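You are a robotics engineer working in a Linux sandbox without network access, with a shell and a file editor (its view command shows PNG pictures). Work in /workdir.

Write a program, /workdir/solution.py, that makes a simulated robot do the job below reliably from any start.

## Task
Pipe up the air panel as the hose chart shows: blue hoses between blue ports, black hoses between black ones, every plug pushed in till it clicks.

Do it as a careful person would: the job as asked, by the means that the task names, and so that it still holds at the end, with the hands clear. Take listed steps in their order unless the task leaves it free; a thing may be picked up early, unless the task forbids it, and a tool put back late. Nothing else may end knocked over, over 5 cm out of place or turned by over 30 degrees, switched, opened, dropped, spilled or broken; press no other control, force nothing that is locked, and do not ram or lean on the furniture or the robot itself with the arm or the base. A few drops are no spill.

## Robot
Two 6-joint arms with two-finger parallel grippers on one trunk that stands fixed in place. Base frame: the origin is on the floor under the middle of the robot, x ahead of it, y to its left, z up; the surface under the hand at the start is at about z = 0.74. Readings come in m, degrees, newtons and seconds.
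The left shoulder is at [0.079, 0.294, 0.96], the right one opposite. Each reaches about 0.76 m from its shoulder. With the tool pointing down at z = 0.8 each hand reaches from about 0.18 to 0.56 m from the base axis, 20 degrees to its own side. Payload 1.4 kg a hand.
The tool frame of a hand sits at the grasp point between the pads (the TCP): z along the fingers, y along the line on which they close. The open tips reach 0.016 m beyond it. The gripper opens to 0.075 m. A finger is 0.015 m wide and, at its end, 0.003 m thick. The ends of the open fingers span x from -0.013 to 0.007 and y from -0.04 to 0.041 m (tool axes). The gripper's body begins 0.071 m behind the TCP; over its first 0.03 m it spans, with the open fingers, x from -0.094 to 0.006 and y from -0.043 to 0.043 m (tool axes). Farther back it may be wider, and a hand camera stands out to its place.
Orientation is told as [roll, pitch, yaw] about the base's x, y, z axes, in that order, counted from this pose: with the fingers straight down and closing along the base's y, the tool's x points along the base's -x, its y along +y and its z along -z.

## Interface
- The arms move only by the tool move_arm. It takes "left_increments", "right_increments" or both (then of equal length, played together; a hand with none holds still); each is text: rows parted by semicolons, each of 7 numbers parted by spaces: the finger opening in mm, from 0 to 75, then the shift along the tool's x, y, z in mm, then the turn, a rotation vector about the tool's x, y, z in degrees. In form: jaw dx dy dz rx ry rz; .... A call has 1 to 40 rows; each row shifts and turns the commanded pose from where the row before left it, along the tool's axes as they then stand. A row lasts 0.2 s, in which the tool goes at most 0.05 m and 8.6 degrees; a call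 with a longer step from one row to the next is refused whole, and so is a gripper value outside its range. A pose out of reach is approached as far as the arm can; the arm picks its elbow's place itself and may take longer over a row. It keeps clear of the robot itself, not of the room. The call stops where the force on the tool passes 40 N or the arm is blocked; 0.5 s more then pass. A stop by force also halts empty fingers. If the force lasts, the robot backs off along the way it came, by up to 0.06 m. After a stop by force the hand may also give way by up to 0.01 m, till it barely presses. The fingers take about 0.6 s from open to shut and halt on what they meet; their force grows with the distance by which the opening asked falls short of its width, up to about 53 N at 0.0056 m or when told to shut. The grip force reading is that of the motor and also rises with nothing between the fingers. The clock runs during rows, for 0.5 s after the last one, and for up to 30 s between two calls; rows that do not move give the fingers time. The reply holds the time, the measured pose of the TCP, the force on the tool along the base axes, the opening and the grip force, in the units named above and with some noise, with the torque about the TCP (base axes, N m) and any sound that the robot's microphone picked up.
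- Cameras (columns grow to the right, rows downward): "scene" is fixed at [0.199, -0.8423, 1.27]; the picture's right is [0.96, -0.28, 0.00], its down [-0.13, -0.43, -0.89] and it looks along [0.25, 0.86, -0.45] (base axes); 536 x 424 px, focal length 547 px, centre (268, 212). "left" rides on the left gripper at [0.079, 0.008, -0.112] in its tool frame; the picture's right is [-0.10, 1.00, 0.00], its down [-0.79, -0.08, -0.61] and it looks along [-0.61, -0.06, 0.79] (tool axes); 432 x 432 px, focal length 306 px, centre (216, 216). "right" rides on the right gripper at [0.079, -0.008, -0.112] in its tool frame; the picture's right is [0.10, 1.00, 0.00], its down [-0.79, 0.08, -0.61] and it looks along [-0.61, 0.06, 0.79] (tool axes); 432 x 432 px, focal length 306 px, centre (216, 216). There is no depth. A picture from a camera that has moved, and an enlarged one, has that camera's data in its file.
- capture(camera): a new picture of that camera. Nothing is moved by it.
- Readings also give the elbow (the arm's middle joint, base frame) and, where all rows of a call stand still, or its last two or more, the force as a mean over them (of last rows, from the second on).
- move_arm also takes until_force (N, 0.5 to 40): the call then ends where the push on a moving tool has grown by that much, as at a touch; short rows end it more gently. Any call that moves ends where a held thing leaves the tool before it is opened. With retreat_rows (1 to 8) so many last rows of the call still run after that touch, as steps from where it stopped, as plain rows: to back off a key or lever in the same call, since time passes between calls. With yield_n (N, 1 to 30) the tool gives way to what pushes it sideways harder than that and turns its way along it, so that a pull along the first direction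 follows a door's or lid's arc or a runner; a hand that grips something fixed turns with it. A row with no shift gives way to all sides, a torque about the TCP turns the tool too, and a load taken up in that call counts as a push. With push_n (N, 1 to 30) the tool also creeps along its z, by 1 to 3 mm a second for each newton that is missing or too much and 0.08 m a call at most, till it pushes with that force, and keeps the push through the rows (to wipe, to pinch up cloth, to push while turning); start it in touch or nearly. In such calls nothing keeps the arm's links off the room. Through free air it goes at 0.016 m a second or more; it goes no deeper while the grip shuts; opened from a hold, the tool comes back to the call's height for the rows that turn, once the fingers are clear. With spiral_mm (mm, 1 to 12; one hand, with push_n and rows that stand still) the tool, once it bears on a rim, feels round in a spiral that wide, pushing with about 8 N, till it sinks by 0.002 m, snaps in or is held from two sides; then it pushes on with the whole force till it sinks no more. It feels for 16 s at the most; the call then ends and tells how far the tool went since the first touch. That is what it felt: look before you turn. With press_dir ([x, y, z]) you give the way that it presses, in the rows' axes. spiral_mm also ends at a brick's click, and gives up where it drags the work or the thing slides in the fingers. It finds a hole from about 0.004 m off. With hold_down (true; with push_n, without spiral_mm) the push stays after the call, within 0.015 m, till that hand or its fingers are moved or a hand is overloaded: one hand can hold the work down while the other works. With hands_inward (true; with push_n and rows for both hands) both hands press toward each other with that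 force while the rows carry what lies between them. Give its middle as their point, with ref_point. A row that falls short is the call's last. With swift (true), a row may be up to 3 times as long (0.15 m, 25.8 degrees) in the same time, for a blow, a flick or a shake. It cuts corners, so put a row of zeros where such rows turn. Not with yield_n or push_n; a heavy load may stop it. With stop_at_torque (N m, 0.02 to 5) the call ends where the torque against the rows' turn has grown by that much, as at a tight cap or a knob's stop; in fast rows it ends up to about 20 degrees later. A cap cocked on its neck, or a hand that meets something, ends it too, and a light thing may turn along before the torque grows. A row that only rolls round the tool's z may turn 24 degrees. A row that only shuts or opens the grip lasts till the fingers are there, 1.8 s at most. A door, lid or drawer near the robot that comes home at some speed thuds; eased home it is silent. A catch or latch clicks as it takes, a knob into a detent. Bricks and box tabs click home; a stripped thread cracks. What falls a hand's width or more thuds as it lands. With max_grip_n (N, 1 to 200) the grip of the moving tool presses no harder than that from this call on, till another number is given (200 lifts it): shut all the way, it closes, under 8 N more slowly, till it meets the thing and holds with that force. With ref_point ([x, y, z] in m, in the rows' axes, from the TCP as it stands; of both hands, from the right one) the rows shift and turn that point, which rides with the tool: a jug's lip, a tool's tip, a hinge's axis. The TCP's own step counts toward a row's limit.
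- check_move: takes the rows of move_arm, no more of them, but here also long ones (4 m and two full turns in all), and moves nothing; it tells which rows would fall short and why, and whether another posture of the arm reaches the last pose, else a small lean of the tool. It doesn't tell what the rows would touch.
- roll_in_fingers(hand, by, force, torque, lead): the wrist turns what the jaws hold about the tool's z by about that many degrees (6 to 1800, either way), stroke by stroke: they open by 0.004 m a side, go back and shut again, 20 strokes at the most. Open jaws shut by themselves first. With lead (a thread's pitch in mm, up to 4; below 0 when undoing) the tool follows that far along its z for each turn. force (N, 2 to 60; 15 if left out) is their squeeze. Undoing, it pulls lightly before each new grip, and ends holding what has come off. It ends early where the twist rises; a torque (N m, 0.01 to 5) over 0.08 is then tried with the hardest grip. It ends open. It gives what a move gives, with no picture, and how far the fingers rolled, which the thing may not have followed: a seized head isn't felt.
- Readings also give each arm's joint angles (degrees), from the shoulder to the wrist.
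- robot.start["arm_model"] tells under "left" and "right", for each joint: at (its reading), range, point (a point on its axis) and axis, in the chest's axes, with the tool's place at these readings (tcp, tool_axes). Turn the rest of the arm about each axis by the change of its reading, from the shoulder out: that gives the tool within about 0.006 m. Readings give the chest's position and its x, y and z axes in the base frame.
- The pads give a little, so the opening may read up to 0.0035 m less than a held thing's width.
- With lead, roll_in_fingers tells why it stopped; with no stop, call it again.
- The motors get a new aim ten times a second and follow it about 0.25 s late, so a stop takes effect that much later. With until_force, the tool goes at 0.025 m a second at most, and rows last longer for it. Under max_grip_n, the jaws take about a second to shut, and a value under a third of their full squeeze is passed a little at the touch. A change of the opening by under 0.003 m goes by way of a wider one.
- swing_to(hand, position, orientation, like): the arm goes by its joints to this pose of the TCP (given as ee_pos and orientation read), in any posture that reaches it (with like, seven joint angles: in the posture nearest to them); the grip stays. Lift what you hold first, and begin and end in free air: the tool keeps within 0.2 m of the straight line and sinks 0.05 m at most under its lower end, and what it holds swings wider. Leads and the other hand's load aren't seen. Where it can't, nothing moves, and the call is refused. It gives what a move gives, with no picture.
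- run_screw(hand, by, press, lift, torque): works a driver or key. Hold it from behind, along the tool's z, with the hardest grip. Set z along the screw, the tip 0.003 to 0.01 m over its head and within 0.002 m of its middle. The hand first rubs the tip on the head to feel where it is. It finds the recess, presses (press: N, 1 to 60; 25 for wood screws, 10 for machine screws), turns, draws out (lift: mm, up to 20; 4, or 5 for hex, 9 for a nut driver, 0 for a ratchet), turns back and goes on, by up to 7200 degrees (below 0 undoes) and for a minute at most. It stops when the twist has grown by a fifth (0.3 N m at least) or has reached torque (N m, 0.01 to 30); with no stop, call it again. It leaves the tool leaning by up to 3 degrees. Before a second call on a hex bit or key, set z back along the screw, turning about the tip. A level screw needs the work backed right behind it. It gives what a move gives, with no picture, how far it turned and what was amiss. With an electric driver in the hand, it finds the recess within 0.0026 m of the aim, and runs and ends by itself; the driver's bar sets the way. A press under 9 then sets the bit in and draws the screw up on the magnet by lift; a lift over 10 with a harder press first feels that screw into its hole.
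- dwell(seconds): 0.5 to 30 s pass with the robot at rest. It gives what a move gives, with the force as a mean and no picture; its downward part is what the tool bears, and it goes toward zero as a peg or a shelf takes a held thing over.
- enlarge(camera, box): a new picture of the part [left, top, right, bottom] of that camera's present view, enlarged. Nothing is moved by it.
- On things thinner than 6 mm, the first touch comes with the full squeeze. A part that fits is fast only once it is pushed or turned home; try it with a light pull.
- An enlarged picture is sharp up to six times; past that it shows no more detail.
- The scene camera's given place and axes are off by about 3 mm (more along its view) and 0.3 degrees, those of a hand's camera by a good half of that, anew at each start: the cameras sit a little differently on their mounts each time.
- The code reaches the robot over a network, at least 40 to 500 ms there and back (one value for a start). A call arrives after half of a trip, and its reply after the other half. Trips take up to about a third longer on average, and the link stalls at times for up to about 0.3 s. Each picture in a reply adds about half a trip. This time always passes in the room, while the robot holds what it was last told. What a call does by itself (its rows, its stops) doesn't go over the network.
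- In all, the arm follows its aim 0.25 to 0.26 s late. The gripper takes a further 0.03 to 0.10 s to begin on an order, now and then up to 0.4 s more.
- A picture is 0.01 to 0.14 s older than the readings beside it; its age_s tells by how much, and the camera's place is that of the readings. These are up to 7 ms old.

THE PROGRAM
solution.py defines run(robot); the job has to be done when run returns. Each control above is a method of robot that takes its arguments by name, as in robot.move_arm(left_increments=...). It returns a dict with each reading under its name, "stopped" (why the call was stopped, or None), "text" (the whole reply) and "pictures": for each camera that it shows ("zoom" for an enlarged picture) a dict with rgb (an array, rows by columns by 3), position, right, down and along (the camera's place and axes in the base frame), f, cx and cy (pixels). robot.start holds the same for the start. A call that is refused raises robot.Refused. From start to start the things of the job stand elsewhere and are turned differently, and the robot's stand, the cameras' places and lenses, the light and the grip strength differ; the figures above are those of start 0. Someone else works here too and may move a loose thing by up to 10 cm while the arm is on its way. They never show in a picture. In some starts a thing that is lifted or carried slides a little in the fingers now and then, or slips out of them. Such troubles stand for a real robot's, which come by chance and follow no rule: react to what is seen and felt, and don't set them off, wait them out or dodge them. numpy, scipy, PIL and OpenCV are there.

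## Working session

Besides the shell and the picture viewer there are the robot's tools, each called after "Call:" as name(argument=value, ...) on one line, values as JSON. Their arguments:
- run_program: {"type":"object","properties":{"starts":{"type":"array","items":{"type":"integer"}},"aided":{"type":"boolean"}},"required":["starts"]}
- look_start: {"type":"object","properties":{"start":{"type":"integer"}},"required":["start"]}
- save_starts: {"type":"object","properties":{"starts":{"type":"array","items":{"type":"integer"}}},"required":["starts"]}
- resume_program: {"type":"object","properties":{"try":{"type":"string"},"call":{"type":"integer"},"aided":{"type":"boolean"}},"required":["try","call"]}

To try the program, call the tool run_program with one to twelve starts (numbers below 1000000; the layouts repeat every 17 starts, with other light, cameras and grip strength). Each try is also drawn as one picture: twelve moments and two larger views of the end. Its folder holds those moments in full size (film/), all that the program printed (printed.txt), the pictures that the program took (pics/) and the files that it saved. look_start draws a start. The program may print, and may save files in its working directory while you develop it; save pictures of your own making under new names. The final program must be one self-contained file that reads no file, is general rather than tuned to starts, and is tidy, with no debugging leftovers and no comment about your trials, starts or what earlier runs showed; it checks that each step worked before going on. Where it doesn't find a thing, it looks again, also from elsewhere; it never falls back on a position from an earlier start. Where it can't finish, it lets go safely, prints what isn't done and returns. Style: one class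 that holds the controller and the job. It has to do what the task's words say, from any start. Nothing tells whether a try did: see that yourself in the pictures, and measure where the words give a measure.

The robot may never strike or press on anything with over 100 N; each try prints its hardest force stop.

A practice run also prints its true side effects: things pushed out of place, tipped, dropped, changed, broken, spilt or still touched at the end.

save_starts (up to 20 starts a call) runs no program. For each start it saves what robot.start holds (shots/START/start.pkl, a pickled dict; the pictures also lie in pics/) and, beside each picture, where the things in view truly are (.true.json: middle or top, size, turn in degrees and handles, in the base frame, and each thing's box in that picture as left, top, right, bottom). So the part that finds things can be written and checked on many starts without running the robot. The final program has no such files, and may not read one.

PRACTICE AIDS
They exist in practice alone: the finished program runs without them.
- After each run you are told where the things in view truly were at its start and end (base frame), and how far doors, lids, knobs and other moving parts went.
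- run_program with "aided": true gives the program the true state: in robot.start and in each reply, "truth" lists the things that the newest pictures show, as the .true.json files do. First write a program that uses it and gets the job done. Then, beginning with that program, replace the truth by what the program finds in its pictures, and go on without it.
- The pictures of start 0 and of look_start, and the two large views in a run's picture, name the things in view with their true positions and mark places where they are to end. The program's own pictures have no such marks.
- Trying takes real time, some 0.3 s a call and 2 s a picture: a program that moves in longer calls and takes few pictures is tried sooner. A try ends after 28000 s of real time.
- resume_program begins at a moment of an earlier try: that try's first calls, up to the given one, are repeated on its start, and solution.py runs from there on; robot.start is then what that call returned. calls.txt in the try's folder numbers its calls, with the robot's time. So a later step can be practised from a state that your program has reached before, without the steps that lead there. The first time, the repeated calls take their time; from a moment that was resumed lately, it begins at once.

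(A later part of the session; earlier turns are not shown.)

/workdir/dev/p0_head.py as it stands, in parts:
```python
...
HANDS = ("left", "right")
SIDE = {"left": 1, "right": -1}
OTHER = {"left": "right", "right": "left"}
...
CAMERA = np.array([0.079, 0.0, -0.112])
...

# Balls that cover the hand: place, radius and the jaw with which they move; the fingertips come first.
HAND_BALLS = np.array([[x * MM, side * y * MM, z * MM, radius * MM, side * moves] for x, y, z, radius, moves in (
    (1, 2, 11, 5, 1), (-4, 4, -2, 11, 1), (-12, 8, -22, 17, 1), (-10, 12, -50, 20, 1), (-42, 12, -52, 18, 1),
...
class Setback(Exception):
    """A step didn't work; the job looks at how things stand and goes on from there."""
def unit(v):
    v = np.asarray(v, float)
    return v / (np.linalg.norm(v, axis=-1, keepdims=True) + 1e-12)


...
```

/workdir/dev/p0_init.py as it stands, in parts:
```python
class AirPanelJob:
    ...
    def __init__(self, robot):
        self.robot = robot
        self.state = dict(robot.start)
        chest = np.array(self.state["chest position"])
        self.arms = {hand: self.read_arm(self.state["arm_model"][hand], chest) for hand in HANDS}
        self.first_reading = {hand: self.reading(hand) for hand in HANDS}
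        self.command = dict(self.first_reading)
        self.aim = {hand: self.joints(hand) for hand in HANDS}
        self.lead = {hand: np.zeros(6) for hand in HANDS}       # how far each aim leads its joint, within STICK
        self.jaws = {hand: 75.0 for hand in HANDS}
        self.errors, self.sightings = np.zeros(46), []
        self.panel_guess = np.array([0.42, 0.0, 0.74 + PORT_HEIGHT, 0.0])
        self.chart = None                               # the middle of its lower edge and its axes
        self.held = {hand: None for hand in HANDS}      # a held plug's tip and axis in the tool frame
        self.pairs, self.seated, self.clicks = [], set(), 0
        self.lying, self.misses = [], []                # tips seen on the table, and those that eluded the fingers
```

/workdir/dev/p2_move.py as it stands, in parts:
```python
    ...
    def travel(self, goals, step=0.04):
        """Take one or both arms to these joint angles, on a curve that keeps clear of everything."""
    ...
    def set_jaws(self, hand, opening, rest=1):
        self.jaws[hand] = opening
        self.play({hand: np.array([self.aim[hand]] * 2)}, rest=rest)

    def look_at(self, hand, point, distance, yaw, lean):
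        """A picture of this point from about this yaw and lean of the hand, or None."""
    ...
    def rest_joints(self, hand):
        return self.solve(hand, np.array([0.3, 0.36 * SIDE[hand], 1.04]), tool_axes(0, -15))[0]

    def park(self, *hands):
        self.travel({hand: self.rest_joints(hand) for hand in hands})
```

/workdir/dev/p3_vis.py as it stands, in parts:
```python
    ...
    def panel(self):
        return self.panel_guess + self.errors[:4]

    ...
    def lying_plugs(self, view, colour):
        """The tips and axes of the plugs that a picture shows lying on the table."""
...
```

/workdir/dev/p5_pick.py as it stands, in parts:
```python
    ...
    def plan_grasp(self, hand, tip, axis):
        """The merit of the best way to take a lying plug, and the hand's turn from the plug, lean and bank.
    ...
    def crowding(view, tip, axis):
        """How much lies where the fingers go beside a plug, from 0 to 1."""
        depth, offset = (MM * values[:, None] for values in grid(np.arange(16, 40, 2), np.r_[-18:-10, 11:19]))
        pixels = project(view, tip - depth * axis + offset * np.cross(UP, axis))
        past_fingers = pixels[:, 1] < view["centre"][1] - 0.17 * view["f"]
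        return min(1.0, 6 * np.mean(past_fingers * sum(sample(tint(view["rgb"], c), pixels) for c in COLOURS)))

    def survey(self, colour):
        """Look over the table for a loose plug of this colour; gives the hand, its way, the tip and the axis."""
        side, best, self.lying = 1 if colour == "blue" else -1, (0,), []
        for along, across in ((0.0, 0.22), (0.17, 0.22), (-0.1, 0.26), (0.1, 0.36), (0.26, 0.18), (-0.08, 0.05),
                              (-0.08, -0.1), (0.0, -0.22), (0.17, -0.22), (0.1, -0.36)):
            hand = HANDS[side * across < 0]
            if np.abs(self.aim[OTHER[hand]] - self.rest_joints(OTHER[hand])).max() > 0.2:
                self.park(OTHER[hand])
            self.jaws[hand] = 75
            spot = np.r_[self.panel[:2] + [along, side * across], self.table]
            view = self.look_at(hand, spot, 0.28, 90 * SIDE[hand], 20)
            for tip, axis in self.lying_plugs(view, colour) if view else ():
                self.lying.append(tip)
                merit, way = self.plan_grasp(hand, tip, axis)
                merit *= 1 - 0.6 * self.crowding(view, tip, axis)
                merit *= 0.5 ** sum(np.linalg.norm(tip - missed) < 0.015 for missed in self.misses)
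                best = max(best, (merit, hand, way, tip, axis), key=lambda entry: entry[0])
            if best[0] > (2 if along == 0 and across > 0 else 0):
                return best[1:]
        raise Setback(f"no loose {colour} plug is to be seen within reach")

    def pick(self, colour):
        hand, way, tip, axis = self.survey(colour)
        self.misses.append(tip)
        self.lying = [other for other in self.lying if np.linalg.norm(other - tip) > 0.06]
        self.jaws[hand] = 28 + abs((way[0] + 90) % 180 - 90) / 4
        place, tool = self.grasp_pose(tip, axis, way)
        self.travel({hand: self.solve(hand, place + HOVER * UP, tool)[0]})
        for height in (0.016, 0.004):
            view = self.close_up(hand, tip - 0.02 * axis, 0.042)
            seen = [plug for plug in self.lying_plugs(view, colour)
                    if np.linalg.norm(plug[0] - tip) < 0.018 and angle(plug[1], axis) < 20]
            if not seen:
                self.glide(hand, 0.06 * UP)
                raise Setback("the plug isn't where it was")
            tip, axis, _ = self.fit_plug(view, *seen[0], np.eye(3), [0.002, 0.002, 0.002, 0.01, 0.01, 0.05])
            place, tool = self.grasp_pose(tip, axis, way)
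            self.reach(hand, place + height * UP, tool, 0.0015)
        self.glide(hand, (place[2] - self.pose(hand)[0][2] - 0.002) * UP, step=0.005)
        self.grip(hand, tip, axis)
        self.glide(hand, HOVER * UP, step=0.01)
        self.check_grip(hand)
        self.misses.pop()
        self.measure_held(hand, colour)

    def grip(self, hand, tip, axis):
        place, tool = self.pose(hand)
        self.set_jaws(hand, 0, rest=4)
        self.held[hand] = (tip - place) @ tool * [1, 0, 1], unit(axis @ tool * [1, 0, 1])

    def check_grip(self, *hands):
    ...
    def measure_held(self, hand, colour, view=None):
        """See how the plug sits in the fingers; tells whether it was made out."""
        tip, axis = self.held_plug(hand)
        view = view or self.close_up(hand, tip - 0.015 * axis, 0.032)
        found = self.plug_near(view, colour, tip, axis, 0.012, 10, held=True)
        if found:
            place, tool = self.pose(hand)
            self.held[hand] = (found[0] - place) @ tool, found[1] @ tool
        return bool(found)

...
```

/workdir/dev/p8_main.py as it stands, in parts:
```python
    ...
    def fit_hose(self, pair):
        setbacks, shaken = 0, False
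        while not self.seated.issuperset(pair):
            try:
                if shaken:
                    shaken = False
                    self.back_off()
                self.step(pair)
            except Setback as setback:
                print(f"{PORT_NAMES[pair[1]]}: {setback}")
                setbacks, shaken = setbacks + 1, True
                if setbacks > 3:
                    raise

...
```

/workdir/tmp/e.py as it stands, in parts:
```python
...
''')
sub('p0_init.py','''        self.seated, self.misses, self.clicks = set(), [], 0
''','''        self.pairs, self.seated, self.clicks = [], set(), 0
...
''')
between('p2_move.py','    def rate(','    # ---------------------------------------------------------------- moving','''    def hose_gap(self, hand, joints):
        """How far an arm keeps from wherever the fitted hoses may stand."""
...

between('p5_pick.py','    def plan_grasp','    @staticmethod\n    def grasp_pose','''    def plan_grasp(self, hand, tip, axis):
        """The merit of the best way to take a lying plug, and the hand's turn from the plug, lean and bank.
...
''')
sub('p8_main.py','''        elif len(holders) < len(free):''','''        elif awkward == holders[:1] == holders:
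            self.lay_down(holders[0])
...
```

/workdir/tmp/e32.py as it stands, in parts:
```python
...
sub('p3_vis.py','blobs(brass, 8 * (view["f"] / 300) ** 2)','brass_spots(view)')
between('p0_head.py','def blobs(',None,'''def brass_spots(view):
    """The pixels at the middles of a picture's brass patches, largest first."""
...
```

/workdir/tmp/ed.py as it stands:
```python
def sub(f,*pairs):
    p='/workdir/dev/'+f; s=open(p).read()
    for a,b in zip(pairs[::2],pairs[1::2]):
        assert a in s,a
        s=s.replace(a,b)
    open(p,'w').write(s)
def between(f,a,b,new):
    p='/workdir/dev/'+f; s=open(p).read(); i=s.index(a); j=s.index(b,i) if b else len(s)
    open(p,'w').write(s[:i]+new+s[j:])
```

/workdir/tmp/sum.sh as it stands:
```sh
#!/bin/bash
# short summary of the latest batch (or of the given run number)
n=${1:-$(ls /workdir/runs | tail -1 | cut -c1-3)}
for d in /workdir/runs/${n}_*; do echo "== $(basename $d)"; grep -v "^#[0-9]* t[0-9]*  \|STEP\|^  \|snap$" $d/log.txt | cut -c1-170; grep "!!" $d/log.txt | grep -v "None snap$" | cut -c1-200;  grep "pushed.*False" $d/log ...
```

View /workdir/tmp/a.png

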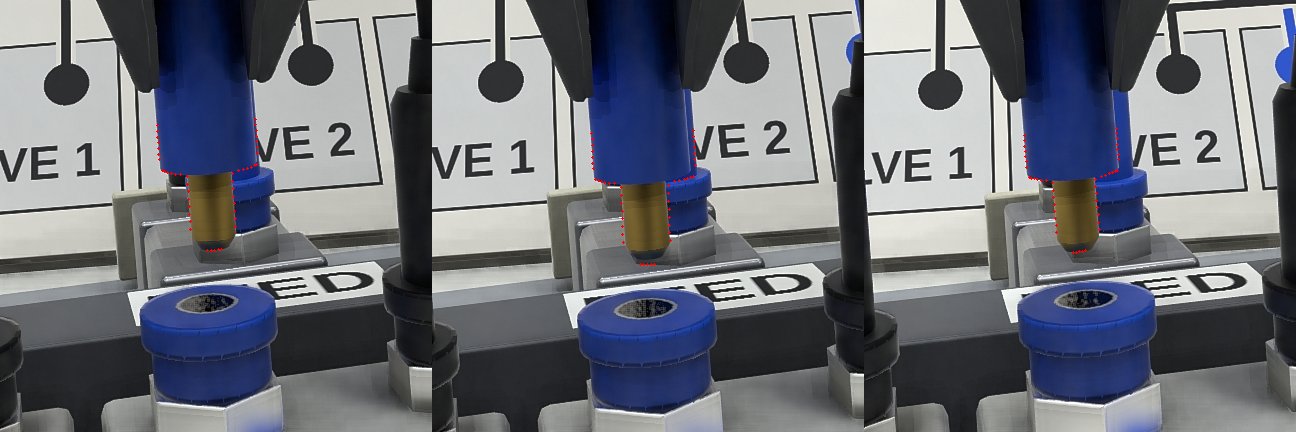

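```bash
cd /workdir/tmp; cat > e33.py <<'E'
import sys; sys.path.insert(0,'/workdir/tmp')
from ed import *
between('p5_pick.py','    def survey(','    def pick(','''    def survey(self, colour):
        """Look over the table for a loose plug of this colour; gives the hand, its way, the tip and the axis."""
        best, self.lying = (0,), []
        for hand in HANDS if colour == "blue" else HANDS[::-1]:
            self.park(OTHER[hand])
            self.jaws[hand] = 75
            for looks, (along, across) in enumerate(SURVEY_SPOTS):
                spot = np.r_[self.panel[:2] + [along, SIDE[hand] * across], self.table]
                view = self.look_at(hand, spot, 0.28, 90 * SIDE[hand], 20)
                for tip, axis in self.lying_plugs(view, colour) if view else ():
                    self.lying.append(tip)
                    merit, way = self.plan_grasp(hand, tip, axis)
                    merit *= 1 - 0.6 * self.crowding(view, tip, axis)
                    merit *= 0.5 ** sum(np.linalg.norm(tip - missed) < 0.015 for missed in self.misses)
                    best = max(best, (merit, hand, way, tip, axis), key=lambda entry: entry[0])
                if best[0] > 2.3 - 0.4 * looks > -1 and best[0]:
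                    return best[1:]
            if best[0]:
                return best[1:]
        raise Setback(f"no loose {colour} plug is to be seen within reach")

''')
sub('p5_pick.py','if best[0] > 2.3 - 0.4 * looks > -1 and best[0]:','if best[0] > max(2.3 - 0.4 * looks, 0):',
'''            if best[0]:
                return best[1:]
        raise Setback(f"no loose''','''        raise Setback(f"no loose''',
'''        self.set_jaws(hand, 0, rest=4)
''','''        self.set_jaws(hand, 0, rest=4)
        self.tips_seen[hand] = []
''','''            self.held[hand] = (found[0] - place) @ tool, found[1] @ tool
''','''            tip = (found[0] - place) @ tool
            ray = unit(tip - CAMERA)
            unmoved = [seen for seen in self.tips_seen[hand] if np.linalg.norm(np.cross(seen - tip, ray)) < 0.0015]
            self.tips_seen[hand] = unmoved + [tip]
            self.held[hand] = tip + ray * np.median((self.tips_seen[hand] - tip) @ ray), found[1] @ tool
''','''"""See how the plug sits in the fingers; tells whether it was made out."""''',
'''"""See how the plug sits in the fingers, its distance over several looks; tells whether it was made out."""''')
sub('p0_init.py','''        self.pairs, self.seated''','''        self.tips_seen = {hand: [] for hand in HANDS}
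        self.pairs, self.seated''')
sub('p0_head.py','''
# Balls that cover''','''# Where a hand looks for lying plugs, from the middle of the valve row: ahead, and to its own side.
SURVEY_SPOTS = ((0, 0.22), (0.17, 0.2), (-0.08, 0.12), (0.24, 0.1), (0, 0.33), (0.2, 0.32), (-0.08, 0.02))

# Balls that cover''')
sub('p2_move.py','''        self.travel({hand: self.rest_joints(hand) for hand in hands})''','''        goals = {hand: self.rest_joints(hand) for hand in hands}
        if any(abs(goals[hand] - self.aim[hand]).max() > 0.01 for hand in hands):
            self.travel(goals)''')
sub('p8_main.py','setbacks > 3','setbacks > 5')
E
python3 e33.py; python3 ../dev/build.py; cat ../solution.py; python3 -c "
import sys; sys.path.insert(0,'/workdir/dev'); import wrap"; df -h /workdir | tail -1; du -sh /workdir/runs
```

```text
import sys; sys.path.insert(0,'/workdir/dev')
import wrap
def run(robot): wrap.go(robot)
/dev/vda        252G  2.4G   79G   3% /
964M	/workdir/runs
```

Call:
run_program(starts=[103,105,106,107,108,109,110,111,112,113,114,115], aided=true)

```text
start 103: the program ran to its end; ended at 520 s after 257 calls; force stops 0; side effects: black hose b is still touched; black hose is still touched; picture: runs/020_start103/film.png
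truly, at the start (base frame, m): blue air hose middle [0.308, 0.235, 0.743]; blue hose plug middle [0.274, 0.129, 0.746], turned 168.0 degrees; blue hose plug middle [0.313, 0.124, 0.746], turned 170.0 degrees; black air hose middle [0.32, -0.349, 0.743]; black hose plug middle [0.263, -0.253, 0.746], turned 22.0 degrees; black hose plug middle [0.301, -0.239, 0.746], turned 24.0 degrees; blue air hose middle [0.42, 0.265, 0.743]; blue hose plug middle [0.424, 0.154, 0.746], turned -173.0 degrees; blue hose plug middle [0.463, 0.163, 0.746], turned -170.0 degrees; black air hose middle [0.408, -0.375, 0.743]; black hose plug middle [0.411, -0.264, 0.746], turned -10.0 degrees; black hose plug middle [0.45, -0.273, 0.746], turned -8.0 degrees; blue air hose middle [0.563, 0.25, 0.743]; blue hose plug middle [0.515, 0.15, 0.746], turned 160.0 degrees; blue hose plug middle [0.554, 0.14, 0.746], turned 163.0 degrees; black air hose middle [0.603, -0.372, 0.743]
truly, at the end (base frame, m): blue air hose middle [0.464, -0.022, 0.906]; blue hose plug middle [0.4, 0.015, 0.807], turned 134.0 degrees; blue hose plug middle [0.48, -0.07, 0.807], turned 163.0 degrees; black air hose middle [0.405, -0.301, 1.1]; black hose plug middle [0.416, -0.288, 0.902], turned -49.0 degrees; black hose plug middle [0.42, -0.354, 1.256], turned 39.0 degrees; blue air hose middle [0.421, 0.265, 0.743]; blue hose plug middle [0.424, 0.154, 0.746], turned -172.0 degrees; blue hose plug middle [0.463, 0.163, 0.746], turned -170.0 degrees; black air hose middle [0.455, -0.042, 0.906]; black hose plug middle [0.4, -0.019, 0.807], turned -28.0 degrees; black hose plug middle [0.525, -0.07, 0.807], turned 47.0 degrees; blue air hose middle [0.563, 0.25, 0.743]; blue hose plug middle [0.515,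 0.15, 0.746], turned 160.0 degrees; blue hose plug middle [0.554, 0.14, 0.746], turned 163.0 degrees; black air hose middle [0.603, -0.372, 0.743]

start 105: the program ran to its end; ended at 1012 s after 543 calls; force stops 0; side effects: none; picture: runs/020_start105/film.png
truly, at the start (base frame, m): blue air hose middle [0.455, 0.21, 0.743]; blue hose plug middle [0.357, 0.156, 0.746], turned 131.0 degrees; black air hose middle [0.395, -0.479, 0.743]; black hose plug middle [0.388, -0.369, 0.746], turned -5.0 degrees; black hose plug middle [0.427, -0.373, 0.746], turned -3.0 degrees; blue air hose middle [0.507, 0.231, 0.746]; blue hose plug middle [0.486, 0.123, 0.746], turned 167.0 degrees; blue hose plug middle [0.511, 0.126, 0.747], turned -154.0 degrees; black air hose middle [0.477, -0.431, 0.743]; black hose plug middle [0.469, -0.321, 0.746], turned -4.0 degrees; black hose plug middle [0.508, -0.325, 0.746], turned -2.0 degrees; blue air hose middle [0.685, 0.146, 0.743]; black air hose middle [0.668, -0.453, 0.743]; black hose plug middle [0.6, -0.366, 0.746], turned 29.0 degrees; black hose plug middle [0.635, -0.347, 0.746], turned 31.0 degrees
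truly, at the end (base frame, m): blue air hose middle [0.452, -0.104, 0.828]; blue hose plug middle [0.53, -0.12, 0.807], turned -160.0 degrees; blue hose plug middle [0.45, -0.035, 0.807], turned 127.0 degrees; black air hose middle [0.502, -0.202, 0.888]; black hose plug middle [0.45, -0.137, 0.807], turned -3.0 degrees; black hose plug middle [0.575, -0.225, 0.807], turned 48.0 degrees; blue air hose middle [0.538, -0.156, 0.887]; blue hose plug middle [0.53, -0.225, 0.807], turned 99.0 degrees; blue hose plug middle [0.45, -0.103, 0.808], turned -2.0 degrees; black air hose middle [0.499, -0.085, 0.869]; black hose plug middle [0.45, -0.069, 0.808], turned -19.0 degrees; black hose plug middle [0.575, -0.12, 0.807], turned 51.0 degrees; blue air hose middle [0.506, -0.104, 0.905]; blue hose plug middle [0.53, -0.015, 0.807], turned 150.0 degrees; blue hose plug middle [0.45, -0.171, 0.807], turned 162.0 degrees; black air hose middle [0.519, -0.099, 0.897]

start 106: the program ran to its end; ended at 880 s after 514 calls; force stops 0; side effects: none; picture: runs/020_start106/film.png
truly, at the start (base frame, m): blue air hose middle [0.286, 0.124, 0.743]; blue hose plug middle [0.263, 0.016, 0.746], turned 174.0 degrees; blue hose plug middle [0.303, 0.015, 0.746], turned 176.0 degrees; black air hose middle [0.328, -0.436, 0.743]; black hose plug middle [0.33, -0.325, 0.746], turned -10.0 degrees; black hose plug middle [0.369, -0.333, 0.746], turned -8.0 degrees; blue air hose middle [0.385, 0.239, 0.743]; blue hose plug middle [0.381, 0.129, 0.746], turned -176.0 degrees; blue hose plug middle [0.421, 0.134, 0.746], turned -174.0 degrees; black air hose middle [0.481, -0.47, 0.743]; black hose plug middle [0.421, -0.376, 0.746], turned 24.0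 degrees; black hose plug middle [0.458, -0.361, 0.746], turned 26.0 degrees; blue air hose middle [0.488, 0.208, 0.743]; blue hose plug middle [0.511, 0.1, 0.746], turned -162.0 degrees; blue hose plug middle [0.548, 0.116, 0.746], turned -159.0 degrees; black air hose middle [0.575, -0.476, 0.743]
truly, at the end (base frame, m): blue air hose middle [0.469, -0.101, 0.901]; blue hose plug middle [0.48, -0.015, 0.807], turned 118.0 degrees; blue hose plug middle [0.4, -0.171, 0.807], turned 173.0 degrees; black air hose middle [0.48, -0.036, 0.835]; black hose plug middle [0.525, -0.12, 0.807], turned 51.0 degrees; black hose plug middle [0.4, -0.069, 0.807], turned 7.0 degrees; blue air hose middle [0.423, -0.107, 0.826]; blue hose plug middle [0.48, -0.12, 0.807], turned -180.0 degrees; blue hose plug middle [0.4, -0.035, 0.808], turned 134.0 degrees; black air hose middle [0.498, -0.151, 0.892]; black hose plug middle [0.525, -0.225, 0.807], turned 33.0 degrees; black hose plug middle [0.4, -0.137, 0.807], turned 56.0 degrees; blue air hose middle [0.476, -0.145, 0.895]; blue hose plug middle [0.399, -0.103, 0.807], turned 173.0 degrees; blue hose plug middle [0.48, -0.225, 0.807], turned -170.0 degrees; black air hose middle [0.481, -0.096, 0.893]

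start 107: the program ran to its end; ended at 911 s after 454 calls; force stops 0; side effects: none; picture: runs/020_start107/film.png
truly, at the start (base frame, m): blue air hose middle [0.312, 0.273, 0.743]; blue hose plug middle [0.32, 0.162, 0.746], turned -169.0 degrees; blue hose plug middle [0.359, 0.172, 0.746], turned -167.0 degrees; black air hose middle [0.326, -0.268, 0.743]; black hose plug middle [0.308, -0.158, 0.746], turned 0.0 degrees; black hose plug middle [0.348, -0.159, 0.746], turned 3.0 degrees; blue air hose middle [0.418, 0.308, 0.743]; blue hose plug middle [0.434, 0.198, 0.746], turned -165.0 degrees; blue hose plug middle [0.472, 0.211, 0.746], turned -163.0 degrees; black air hose middle [0.466, -0.344, 0.743]; black hose plug middle [0.475, -0.233, 0.746], turned -13.0 degrees; black hose plug middle [0.514, -0.243, 0.746], turned -11.0 degrees; blue air hose middle [0.646, 0.188, 0.743]; blue hose plug middle [0.662, 0.078, 0.746], turned -166.0 degrees; blue hose plug middle [0.7, 0.091, 0.746], turned -164.0 degrees; black air hose middle [0.601, -0.344, 0.743]
truly, at the end (base frame, m): blue air hose middle [0.459, -0.009, 0.826]; blue hose plug middle [0.53, -0.02, 0.807], turned -155.0 degrees; blue hose plug middle [0.45, 0.065, 0.807], turned 122.0 degrees; black air hose middle [0.488, 0.012, 0.848]; black hose plug middle [0.575, 0.085, 0.807], turned -42.0 degrees; black hose plug middle [0.45, -0.105, 0.807], turned 41.0 degrees; blue air hose middle [0.523, -0.065, 0.901]; blue hose plug middle [0.45, -0.003, 0.807], turned 167.0 degrees; blue hose plug middle [0.53, -0.125, 0.807], turned -172.0 degrees; black air hose middle [0.497, -0.024, 0.818]; black hose plug middle [0.45, 0.031, 0.807], turned -9.0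 degrees; black hose plug middle [0.575, -0.02, 0.807], turned 37.0 degrees; blue air hose middle [0.646, 0.188, 0.743]; blue hose plug middle [0.662, 0.078, 0.746], turned -166.0 degrees; blue hose plug middle [0.7, 0.091, 0.746], turned -164.0 degrees; black air hose middle [0.543, -0.044, 0.889]

start 108: the program ran to its end; ended at 841 s after 378 calls; force stops 1, the hardest at 46 N; side effects: blue hose a is still touched; blue hose is still touched; picture: runs/020_start108/film.png
truly, at the start (base frame, m): blue air hose middle [0.362, 0.3, 0.745]; blue hose plug middle [0.287, 0.219, 0.746], turned -32.0 degrees; blue hose plug middle [0.319, 0.198, 0.746], turned -33.0 degrees; black air hose middle [0.321, -0.376, 0.744]; black hose plug middle [0.23, -0.303, 0.746], turned 41.0 degrees; black hose plug middle [0.3, -0.264, 0.747], turned 13.0 degrees; blue air hose middle [0.372, 0.299, 0.745]; blue hose plug middle [0.386, 0.188, 0.747], turned -155.0 degrees; blue hose plug middle [0.417, 0.2, 0.746], turned -165.0 degrees; black air hose middle [0.329, -0.338, 0.744]; black hose plug middle [0.345, -0.226, 0.746], turned 163.0 degrees; black hose plug middle [0.383, -0.243, 0.746], turned 161.0 degrees; blue air hose middle [0.505, 0.284, 0.743]; blue hose plug middle [0.475, 0.178, 0.746], turned 170.0 degrees; blue hose plug middle [0.514, 0.174, 0.746], turned 172.0 degrees; black air hose middle [0.559, -0.361, 0.743]
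truly, at the end (base frame, m): blue air hose middle [0.248, -0.224, 1.152]; blue hose plug middle [0.314, -0.305, 1.262], turned 39.0 degrees; blue hose plug middle [0.242, -0.212, 0.978], turned 174.0 degrees; black air hose middle [0.426, 0.042, 0.896]; black hose plug middle [0.35, 0.031, 0.807], turned -62.0 degrees; black hose plug middle [0.475, -0.02, 0.807], turned 62.0 degrees; blue air hose middle [0.401, -0.056, 0.806]; blue hose plug middle [0.498, -0.054, 0.757], turned 115.0 degrees; black air hose middle [0.398, -0.092, 0.9]; black hose plug middle [0.35, -0.037, 0.807], turned -31.0 degrees; black hose plug middle [0.475, -0.125, 0.807], turned 59.0 degrees; blue air hose middle [0.373, -0.008, 0.82]; blue hose plug middle [0.43, -0.02, 0.807], turned 159.0 degrees; blue hose plug middle [0.35, 0.065, 0.807], turned 126.0 degrees; black air hose middle [0.559, -0.361, 0.743]; black hose plug middle [0.482, -0.281, 0.746], turned 35.0 degrees

start 109: the program ran to its end; ended at 845 s after 431 calls; force stops 0; side effects: none; picture: runs/020_start109/film.png
truly, at the start (base frame, m): blue air hose middle [0.288, 0.288, 0.744]; blue hose plug middle [0.33, 0.186, 0.746], turned -147.0 degrees; blue hose plug middle [0.363, 0.207, 0.746], turned -147.0 degrees; black air hose middle [0.34, -0.331, 0.743]; black hose plug middle [0.276, -0.241, 0.746], turned 28.0 degrees; black hose plug middle [0.312, -0.224, 0.746], turned -161.0 degrees; blue air hose middle [0.341, 0.24, 0.743]; blue hose plug middle [0.384, 0.138, 0.746], turned -152.0 degrees; blue hose plug middle [0.417, 0.16, 0.746], turned -150.0 degrees; black air hose middle [0.423, -0.378, 0.743]; black hose plug middle [0.42, -0.266, 0.746], turned 161.0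 degrees; black hose plug middle [0.46, -0.274, 0.746], turned -9.0 degrees; blue air hose middle [0.532, 0.267, 0.743]; blue hose plug middle [0.497, 0.162, 0.746], turned 167.0 degrees; blue hose plug middle [0.537, 0.157, 0.746], turned 170.0 degrees; black air hose middle [0.604, -0.401, 0.743]
truly, at the end (base frame, m): blue air hose middle [0.409, -0.14, 0.823]; blue hose plug middle [0.48, -0.175, 0.807], turned -154.0 degrees; blue hose plug middle [0.4, -0.053, 0.807], turned 154.0 degrees; black air hose middle [0.494, -0.098, 0.892]; black hose plug middle [0.525, -0.175, 0.807], turned 42.0 degrees; black hose plug middle [0.4, -0.087, 0.807], turned 43.0 degrees; blue air hose middle [0.456, -0.049, 0.907]; blue hose plug middle [0.48, 0.035, 0.807], turned 131.0 degrees; blue hose plug middle [0.401, -0.121, 0.807], turned 140.0 degrees; black air hose middle [0.459, -0.034, 0.908]; black hose plug middle [0.4, -0.019, 0.807], turned -24.0 degrees; black hose plug middle [0.525, -0.07, 0.807], turned 61.0 degrees; blue air hose middle [0.473, -0.024, 0.897]; blue hose plug middle [0.4, 0.015, 0.807], turned 130.0 degrees; blue hose plug middle [0.479, -0.07, 0.807], turned 156.0 degrees; black air hose middle [0.484, -0.049, 0.892]

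start 110: the program ran to its end; ended at 1024 s after 449 calls; force stops 0; side effects: none; picture: runs/020_start110/film.png
truly, at the start (base frame, m): blue air hose middle [0.317, 0.278, 0.743]; blue hose plug middle [0.351, 0.173, 0.746], turned -152.0 degrees; blue hose plug middle [0.386, 0.192, 0.746], turned -153.0 degrees; black air hose middle [0.326, -0.399, 0.743]; black hose plug middle [0.33, -0.288, 0.746], turned -11.0 degrees; black hose plug middle [0.369, -0.297, 0.746], turned -9.0 degrees; blue air hose middle [0.44, 0.283, 0.743]; blue hose plug middle [0.431, 0.173, 0.746], turned 12.0 degrees; blue hose plug middle [0.471, 0.177, 0.746], turned -175.0 degrees; black air hose middle [0.435, -0.398, 0.743]; black hose plug middle [0.431, -0.287, 0.746], turned -7.0 degrees; black hose plug middle [0.471, -0.293, 0.746], turned -4.0 degrees; blue air hose middle [0.516, 0.247, 0.743]; blue hose plug middle [0.557, 0.144, 0.746], turned -149.0 degrees; blue hose plug middle [0.591, 0.166, 0.746], turned -148.0 degrees; black air hose middle [0.552, -0.384, 0.743]
truly, at the end (base frame, m): blue air hose middle [0.456, -0.142, 0.821]; blue hose plug middle [0.53, -0.175, 0.807], turned -131.0 degrees; blue hose plug middle [0.45, -0.053, 0.807], turned 153.0 degrees; black air hose middle [0.49, -0.04, 0.863]; black hose plug middle [0.575, 0.035, 0.807], turned -34.0 degrees; black hose plug middle [0.45, -0.155, 0.807], turned 52.0 degrees; blue air hose middle [0.472, -0.056, 0.824]; blue hose plug middle [0.53, -0.07, 0.807], turned -179.0 degrees; blue hose plug middle [0.45, 0.015, 0.808], turned 139.0 degrees; black air hose middle [0.51, -0.037, 0.908]; black hose plug middle [0.45, -0.019, 0.807], turned -13.0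 degrees; black hose plug middle [0.575, -0.07, 0.807], turned 56.0 degrees; blue air hose middle [0.451, -0.025, 0.853]; blue hose plug middle [0.45, -0.12, 0.807], turned -164.0 degrees; blue hose plug middle [0.53, 0.035, 0.807], turned 124.0 degrees; black air hose middle [0.544, -0.093, 0.889]

start 111: the program ran to its end; ended at 928 s after 489 calls; force stops 0; side effects: none; picture: runs/020_start111/film.png
truly, at the start (base frame, m): blue air hose middle [0.344, 0.131, 0.743]; blue hose plug middle [0.308, 0.027, 0.746], turned 167.0 degrees; blue hose plug middle [0.347, 0.021, 0.746], turned 169.0 degrees; black air hose middle [0.41, -0.447, 0.743]; black hose plug middle [0.373, -0.343, 0.746], turned 11.0 degrees; black hose plug middle [0.412, -0.336, 0.746], turned 13.0 degrees; blue air hose middle [0.428, 0.188, 0.743]; blue hose plug middle [0.428, 0.078, 0.746], turned -174.0 degrees; blue hose plug middle [0.467, 0.085, 0.746], turned -172.0 degrees; black air hose middle [0.494, -0.476, 0.743]; black hose plug middle [0.479, -0.366, 0.746], turned -1.0 degrees; black hose plug middle [0.519, -0.368, 0.746], turned 1.0 degrees; blue air hose middle [0.503, 0.219, 0.743]; blue hose plug middle [0.531, 0.112, 0.746], turned -160.0 degrees; blue hose plug middle [0.568, 0.129, 0.746], turned -157.0 degrees; black air hose middle [0.577, -0.432, 0.743]
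truly, at the end (base frame, m): blue air hose middle [0.457, -0.082, 0.858]; blue hose plug middle [0.45, -0.171, 0.807], turned -177.0 degrees; blue hose plug middle [0.53, -0.015, 0.807], turned 127.0 degrees; black air hose middle [0.545, -0.034, 0.841]; black hose plug middle [0.575, -0.119, 0.807], turned 47.0 degrees; black hose plug middle [0.45, -0.069, 0.808], turned -9.0 degrees; blue air hose middle [0.462, -0.107, 0.824]; blue hose plug middle [0.53, -0.12, 0.807], turned -164.0 degrees; blue hose plug middle [0.45, -0.035, 0.807], turned 132.0 degrees; black air hose middle [0.542, -0.103, 0.887]; black hose plug middle [0.45, -0.205, 0.807], turned 54.0 degrees; black hose plug middle [0.575, -0.015, 0.808], turned -39.0 degrees; blue air hose middle [0.458, -0.192, 0.826]; blue hose plug middle [0.53, -0.225, 0.807], turned -122.0 degrees; blue hose plug middle [0.45, -0.103, 0.807], turned 151.0 degrees; black air hose middle [0.545, -0.141, 0.885]

start 112: the program ran to its end; ended at 1041 s after 506 calls; force stops 0; side effects: none; picture: runs/020_start112/film.png
truly, at the start (base frame, m): blue air hose middle [0.262, 0.357, 0.743]; blue hose plug middle [0.258, 0.247, 0.746], turned -176.0 degrees; blue hose plug middle [0.298, 0.253, 0.746], turned -174.0 degrees; black air hose middle [0.309, -0.287, 0.743]; black hose plug middle [0.286, -0.179, 0.746], turned 3.0 degrees; black hose plug middle [0.326, -0.178, 0.746], turned 5.0 degrees; blue air hose middle [0.413, 0.358, 0.743]; blue hose plug middle [0.38, 0.252, 0.746], turned 168.0 degrees; blue hose plug middle [0.419, 0.247, 0.746], turned 171.0 degrees; black air hose middle [0.425, -0.326, 0.743]; black hose plug middle [0.416, -0.215, 0.746], turned -4.0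 degrees; black hose plug middle [0.456, -0.219, 0.746], turned -2.0 degrees; blue air hose middle [0.661, 0.31, 0.743]; blue hose plug middle [0.609, 0.213, 0.746], turned 161.0 degrees; blue hose plug middle [0.647, 0.2, 0.746], turned 161.0 degrees; black air hose middle [0.532, -0.339, 0.743]
truly, at the end (base frame, m): blue air hose middle [0.401, 0.033, 0.824]; blue hose plug middle [0.48, 0.03, 0.807], turned -125.0 degrees; blue hose plug middle [0.399, 0.115, 0.808], turned 121.0 degrees; black air hose middle [0.48, -0.013, 0.902]; black hose plug middle [0.4, 0.013, 0.807], turned -5.0 degrees; black hose plug middle [0.525, -0.075, 0.807], turned 56.0 degrees; blue air hose middle [0.402, 0.079, 0.836]; blue hose plug middle [0.4, -0.021, 0.807], turned -179.0 degrees; blue hose plug middle [0.48, 0.135, 0.807], turned 138.0 degrees; black air hose middle [0.495, 0.115, 0.846]; black hose plug middle [0.525, 0.031, 0.807], turned 51.0 degrees; black hose plug middle [0.4, 0.081, 0.807], turned -2.0 degrees; blue air hose middle [0.499, 0.009, 0.86]; blue hose plug middle [0.4, 0.047, 0.807], turned 176.0 degrees; blue hose plug middle [0.48, -0.075, 0.807], turned -106.0 degrees; black air hose middle [0.464, 0.057, 0.897]

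start 113: the program ran to its end; ended at 1000 s after 492 calls; force stops 2, the hardest at 40 N; side effects: none; picture: runs/020_start113/film.png
truly, at the start (base frame, m): blue air hose middle [0.37, 0.296, 0.743]; blue hose plug middle [0.322, 0.196, 0.746], turned 160.0 degrees; blue hose plug middle [0.361, 0.185, 0.746], turned 162.0 degrees; black air hose middle [0.277, -0.267, 0.743]; black hose plug middle [0.256, -0.158, 0.746], turned 2.0 degrees; black hose plug middle [0.296, -0.157, 0.746], turned 5.0 degrees; blue air hose middle [0.461, 0.308, 0.743]; blue hose plug middle [0.407, 0.211, 0.746], turned 157.0 degrees; blue hose plug middle [0.445, 0.198, 0.746], turned 159.0 degrees; black air hose middle [0.418, -0.374, 0.743]; black hose plug middle [0.417, -0.263, 0.746], turned -8.0 degrees; black hose plug middle [0.456, -0.27, 0.746], turned -6.0 degrees; blue air hose middle [0.589, 0.28, 0.743]; blue hose plug middle [0.516, 0.197, 0.746], turned 145.0 degrees; blue hose plug middle [0.55, 0.176, 0.746], turned 147.0 degrees; black air hose middle [0.485, -0.339, 0.743]
truly, at the end (base frame, m): blue air hose middle [0.481, 0.018, 0.892]; blue hose plug middle [0.4, 0.065, 0.807], turned 131.0 degrees; blue hose plug middle [0.48, -0.02, 0.807], turned 145.0 degrees; black air hose middle [0.476, 0.003, 0.894]; black hose plug middle [0.4, -0.105, 0.807], turned 35.0 degrees; black hose plug middle [0.525, 0.085, 0.807], turned -29.0 degrees; blue air hose middle [0.472, -0.078, 0.897]; blue hose plug middle [0.4, -0.003, 0.807], turned -176.0 degrees; blue hose plug middle [0.48, -0.125, 0.807], turned -177.0 degrees; black air hose middle [0.495, 0.065, 0.842]; black hose plug middle [0.525, -0.019, 0.807], turned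 49.0 degrees; black hose plug middle [0.4, 0.031, 0.807], turned -17.0 degrees; blue air hose middle [0.461, -0.004, 0.903]; blue hose plug middle [0.48, 0.085, 0.807], turned 136.0 degrees; blue hose plug middle [0.4, -0.071, 0.807], turned 145.0 degrees; black air hose middle [0.494, -0.05, 0.894]

start 114: the program ran to its end; ended at 1019 s after 560 calls; force stops 2, the hardest at 48 N; side effects: none; picture: runs/020_start114/film.png
truly, at the start (base frame, m): blue air hose middle [0.432, 0.272, 0.743]; blue hose plug middle [0.368, 0.182, 0.746], turned 153.0 degrees; blue hose plug middle [0.405, 0.165, 0.746], turned 155.0 degrees; black air hose middle [0.353, -0.301, 0.744]; black hose plug middle [0.315, -0.198, 0.746], turned 11.0 degrees; black hose plug middle [0.354, -0.191, 0.746], turned -171.0 degrees; blue air hose middle [0.521, 0.294, 0.745]; blue hose plug middle [0.453, 0.209, 0.746], turned -26.0 degrees; blue hose plug middle [0.499, 0.181, 0.747], turned -41.0 degrees; black air hose middle [0.396, -0.373, 0.743]; black hose plug middle [0.363, -0.267, 0.746], turned 8.0 degrees; black hose plug middle [0.403, -0.262, 0.746], turned 11.0 degrees; blue air hose middle [0.528, 0.265, 0.743]; blue hose plug middle [0.551, 0.157, 0.746], turned 26.0 degrees; blue hose plug middle [0.588, 0.172, 0.746], turned 19.0 degrees; black air hose middle [0.597, -0.404, 0.743]
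truly, at the end (base frame, m): blue air hose middle [0.466, -0.144, 0.846]; blue hose plug middle [0.53, -0.175, 0.808], turned -147.0 degrees; blue hose plug middle [0.45, -0.053, 0.807], turned 178.0 degrees; black air hose middle [0.578, -0.122, 0.815]; black hose plug middle [0.575, 0.034, 0.808], turned -11.0 degrees; black hose plug middle [0.538, -0.231, 0.751], turned 45.0 degrees; blue air hose middle [0.528, -0.039, 0.897]; blue hose plug middle [0.45, 0.015, 0.807], turned 145.0 degrees; blue hose plug middle [0.53, -0.07, 0.807], turned 159.0 degrees; black air hose middle [0.507, -0.016, 0.903]; black hose plug middle [0.45, -0.019, 0.807], turned -33.0 degrees; black hose plug middle [0.574, -0.07, 0.808], turned 49.0 degrees; blue air hose middle [0.529, 0.264, 0.743]; blue hose plug middle [0.551, 0.156, 0.747], turned 29.0 degrees; blue hose plug middle [0.588, 0.171, 0.747], turned 20.0 degrees; black air hose middle [0.531, -0.097, 0.9]

start 115: the program ran to its end; ended at 986 s after 442 calls; force stops 0; side effects: none; picture: runs/020_start115/film.png
truly, at the start (base frame, m): blue air hose middle [0.335, 0.18, 0.743]; blue hose plug middle [0.285, 0.081, 0.746], turned 159.0 degrees; blue hose plug middle [0.324, 0.07, 0.746], turned 162.0 degrees; black air hose middle [0.332, -0.472, 0.743]; black hose plug middle [0.316, -0.361, 0.746], turned 2.0 degrees; black hose plug middle [0.355, -0.366, 0.746], turned 3.0 degrees; blue air hose middle [0.431, 0.168, 0.743]; blue hose plug middle [0.4, 0.062, 0.746], turned 169.0 degrees; black air hose middle [0.416, -0.491, 0.743]; black hose plug middle [0.407, -0.381, 0.746], turned 15.0 degrees; black hose plug middle [0.443, -0.384, 0.746], turned -6.0 degrees;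 blue air hose middle [0.509, 0.184, 0.743]; blue hose plug middle [0.495, 0.074, 0.746], turned 179.0 degrees; blue hose plug middle [0.535, 0.076, 0.746], turned -179.0 degrees; black air hose middle [0.476, -0.488, 0.743]; black hose plug middle [0.487, -0.378, 0.746], turned -11.0 degrees
truly, at the end (base frame, m): blue air hose middle [0.419, -0.158, 0.826]; blue hose plug middle [0.48, -0.17, 0.807], turned -179.0 degrees; blue hose plug middle [0.4, -0.085, 0.807], turned 142.0 degrees; black air hose middle [0.437, -0.259, 0.815]; black hose plug middle [0.4, -0.188, 0.807], turned 5.0 degrees; black hose plug middle [0.525, -0.275, 0.807], turned 50.0 degrees; blue air hose middle [0.415, -0.242, 0.825]; blue hose plug middle [0.48, -0.275, 0.807], turned -150.0 degrees; blue hose plug middle [0.4, -0.153, 0.807], turned 175.0 degrees; black air hose middle [0.486, -0.087, 0.852]; black hose plug middle [0.525, -0.17, 0.807], turned 45.0 degrees; black hose plug middle [0.4, -0.119, 0.807], turned 33.0 degrees; blue air hose middle [0.407, -0.131, 0.853]; blue hose plug middle [0.4, -0.221, 0.808], turned 165.0 degrees; blue hose plug middle [0.48, -0.065, 0.807], turned 138.0 degrees; black air hose middle [0.495, -0.153, 0.886]
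```

```bash
cd /workdir
tmp/sum.sh 020 | grep -v "meeting\|grip\|at ports\|chart" | cut -c1-140 | head -120
```

```text
== 020_start103
#192 t404 LAG 252 ['step', 'take_hanging', 'travel']
EJECT black: the hanging plug was lost from sight
#194 t406 LAG 669 ['back_off', 'park', 'travel']
#196 t412 LAG 268 ['take_hanging', 'find_hanging', 'travel']
#199 t417 LAG 167 ['take_hanging', 'find_hanging', 'travel']
#200 t420 LAG 208 ['take_hanging', 'find_hanging', 'travel']
#203 t426 LAG 294 ['take_hanging', 'find_hanging', 'travel']
EJECT black: the hanging plug isn't to be seen
#206 t431 LAG 277 ['fit_hose', 'back_off', 'glide']
#207 t432 LAG 634 ['back_off', 'park', 'travel']
#209 t435 LAG 272 ['take_hanging', 'find_hanging', 'travel']
#212 t439 LAG 143 ['take_hanging', 'find_hanging', 'travel']
#213 t442 LAG 199 ['take_hanging', 'find_hanging', 'travel']
#216 t449 LAG 310 ['take_hanging', 'find_hanging', 'travel']
EJECT black: the hanging plug isn't to be seen
#219 t453 LAG 290 ['fit_hose', 'back_off', 'glide']
#220 t454 LAG 610 ['back_off', 'park', 'travel']
#222 t457 LAG 291 ['take_hanging', 'find_hanging', 'travel']
#225 t462 LAG 125 ['take_hanging', 'find_hanging', 'travel']
#226 t465 LAG 199 ['take_hanging', 'find_hanging', 'travel']
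#229 t471 LAG 330 ['take_hanging', 'find_hanging', 'travel']
EJECT black: the hanging plug isn't to be seen
#232 t476 LAG 307 ['fit_hose', 'back_off', 'glide']
#233 t477 LAG 584 ['back_off', 'park', 'travel']
#235 t480 LAG 316 ['take_hanging', 'find_hanging', 'travel']
#238 t484 LAG 137 ['take_hanging', 'find_hanging', 'travel']
#239 t487 LAG 207 ['take_hanging', 'find_hanging', 'travel']
#242 t494 LAG 376 ['take_hanging', 'find_hanging', 'travel']
EJECT black: the hanging plug isn't to be seen
#245 t498 LAG 345 ['fit_hose', 'back_off', 'glide']
#246 t500 LAG 552 ['back_off', 'park', 'travel']
#248 t503 LAG 369 ['take_hanging', 'find_hanging', 'travel']
#251 t508 LAG 184 ['take_hanging', 'find_hanging', 'travel']
#252 t510 LAG 235 ['take_hanging', 'find_hanging', 'travel']
#255 t517 LAG 428 ['take_hanging', 'find_hanging', 'travel']
EJECT black: the hanging plug isn't to be seen
Traceback (most recent call last):
job.Setback: the hanging plug isn't to be seen
#257 t520 END seated [0, 1, 8, 9]
== 020_start105
STOPPER blue: a pose is out of reach
STOPPER blue: the plug isn't where it was
STOPPER blue: the left hand holds no plug (opening 4.4 mm)
STOPPER blue: the plug isn't where it was
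#543 t1012 END seated [0, 1, 2, 3, 4, 5, 6, 7, 8, 9, 10, 11]
== 020_start106
#180 t299 LAG 21 ['step', 'pick', 'glide']
#222 t397 LAG 18 ['seat', 'let_go', 'glide']
#289 t517 LAG 43 ['seat', 'let_go', 'glide']
#290 t525 LAG 39 ['seat', 'park', 'travel']
#322 t582 LAG 31 ['take_hanging', 'find_hanging', 'travel']
#323 t584 LAG 32 ['take_hanging', 'find_hanging', 'travel']
#327 t595 LAG 25 ['take_hanging', 'find_hanging', 'travel']
#330 t606 LAG 20 ['step', 'take_hanging', 'travel']
#331 t613 LAG 19 ['step', 'take_hanging', 'travel']
#333 t616 LAG 19 ['take_hanging', 'reach', 'glide']
#334 t616 LAG 16 ['take_hanging', 'reach', 'glide']
#335 t617 LAG 17 ['take_hanging', 'reach', 'glide']
#337 t619 LAG 19 ['take_hanging', 'reach', 'glide']
#338 t620 LAG 19 ['take_hanging', 'reach', 'glide']
#340 t621 LAG 19 ['take_hanging', 'reach', 'glide']
#342 t622 LAG 21 ['take_hanging', 'reach', 'glide']
#344 t623 LAG 19 ['take_hanging', 'reach', 'glide']
#345 t624 LAG 16 ['take_hanging', 'reach', 'glide']
#346 t625 LAG 15 ['take_hanging', 'reach', 'glide']
#513 t879 LAG 19 ['seat', 'let_go', 'glide']
#514 t880 LAG 267 ['seat', 'park', 'travel']
#514 t880 END seated [0, 1, 2, 3, 4, 5, 6, 7, 8, 9, 10, 11]
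#369 t664  pushed left False calls 9 gap [ 0.9 -0.6  5.3] 
#412 t718  pushed right False calls 9 gap [-0.4  1.1  4.4] 
#477 t836  pushed left False calls 9 gap [0.3 1.  9.6] 
== 020_start107
#220 t429 LAG 14 ['step', 'pick', 'glide']
STOPPER blue: the plug isn't where it was
STOPPER blue: the plug isn't where it was
STOPPER blue: the plug isn't where it was
STOPPER blue: a pose is out of reach
STOPPER blue: a pose is out of reach
STOPPER blue: a pose is out of reach
Traceback (most recent call last):
job.Setback: a pose is out of reach
#454 t910 END seated [0, 1, 2, 3, 5, 7, 8, 9, 10, 11]
== 020_start108
#38 t70 LAG 22 ['step', 'pick', 'glide']
FEED black: the move was stopped in row 4 (right hand): the force on the tool passed its limit at 46 N (the readings are from after the stop
#53 t96 LAG 17 ['step', 'pick', 'glide']
#218 t427 LAG 71 ['seat', 'let_go', 'glide']
#219 t433 LAG 66 ['seat', 'park', 'travel']
#236 t461 LAG 57 ['survey', 'look_at', 'travel']
#238 t464 LAG 54 ['step', 'pick', 'travel']
#240 t466 LAG 45 ['pick', 'reach', 'glide']
#241 t468 LAG 45 ['pick', 'reach', 'glide']
#242 t469 LAG 45 ['pick', 'reach', 'glide']
#244 t470 LAG 43 ['pick', 'reach', 'glide']
#245 t471 LAG 43 ['pick', 'reach', 'glide']
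#246 t473 LAG 41 ['step', 'pick', 'glide']
#248 t477 LAG 48 ['step', 'pick', 'glide']
#250 t480 LAG 47 ['take_hanging', 'lift_hose', 'travel']
#251 t486 LAG 40 ['take_hanging', 'lift_hose', 'travel']
#252 t490 LAG 35 ['take_hanging', 'lift_hose', 'travel']
EJECT blue: the right hand holds no plug (opening 23.7 mm)
#274 t547 LAG 29 ['take_hanging', 'lift_hose', 'travel']
#279 t574 LAG 23 ['step', 'take_hanging', 'travel']
#280 t576 LAG 65 ['step', 'take_hanging', 'travel']
EJECT blue: the hanging plug was lost from sight
#282 t578 LAG 46 ['fit_hose', 'back_off', 'glide']
#284 t585 LAG 23 ['take_hanging', 'lift_hose', 'travel']
EJECT blue: a pose is out of reach
#293 t613 LAG 19 ['take_hanging', 'lift_hose', 'travel']
#308 t655 LAG 17 ['bring_to_ports', 'bring_to_ports', 'travel']
#309 t658 LAG 14 ['bring_to_ports', 'bring_to_ports', 'travel']
#316 t668 LAG 15 ['line_up', 'reach', 'glide']
EJECT blue: the plug doesn't click into VALVE 2 blue
#327 t692 LAG 35 ['step', 'hand_over', 'travel']
#328 t694 LAG 30 ['hand_over', 'let_go', 'set_jaws']
#329 t695 LAG 25 ['hand_over', 'let_go', 'glide']
#331 t704 LAG 29 ['take_hanging', 'find_hanging', 'travel']
#334 t715 LAG 19 ['take_hanging', 'find_hanging', 'travel']
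#335 t717 LAG 18 ['take_hanging', 'find_hanging', 'travel']
```

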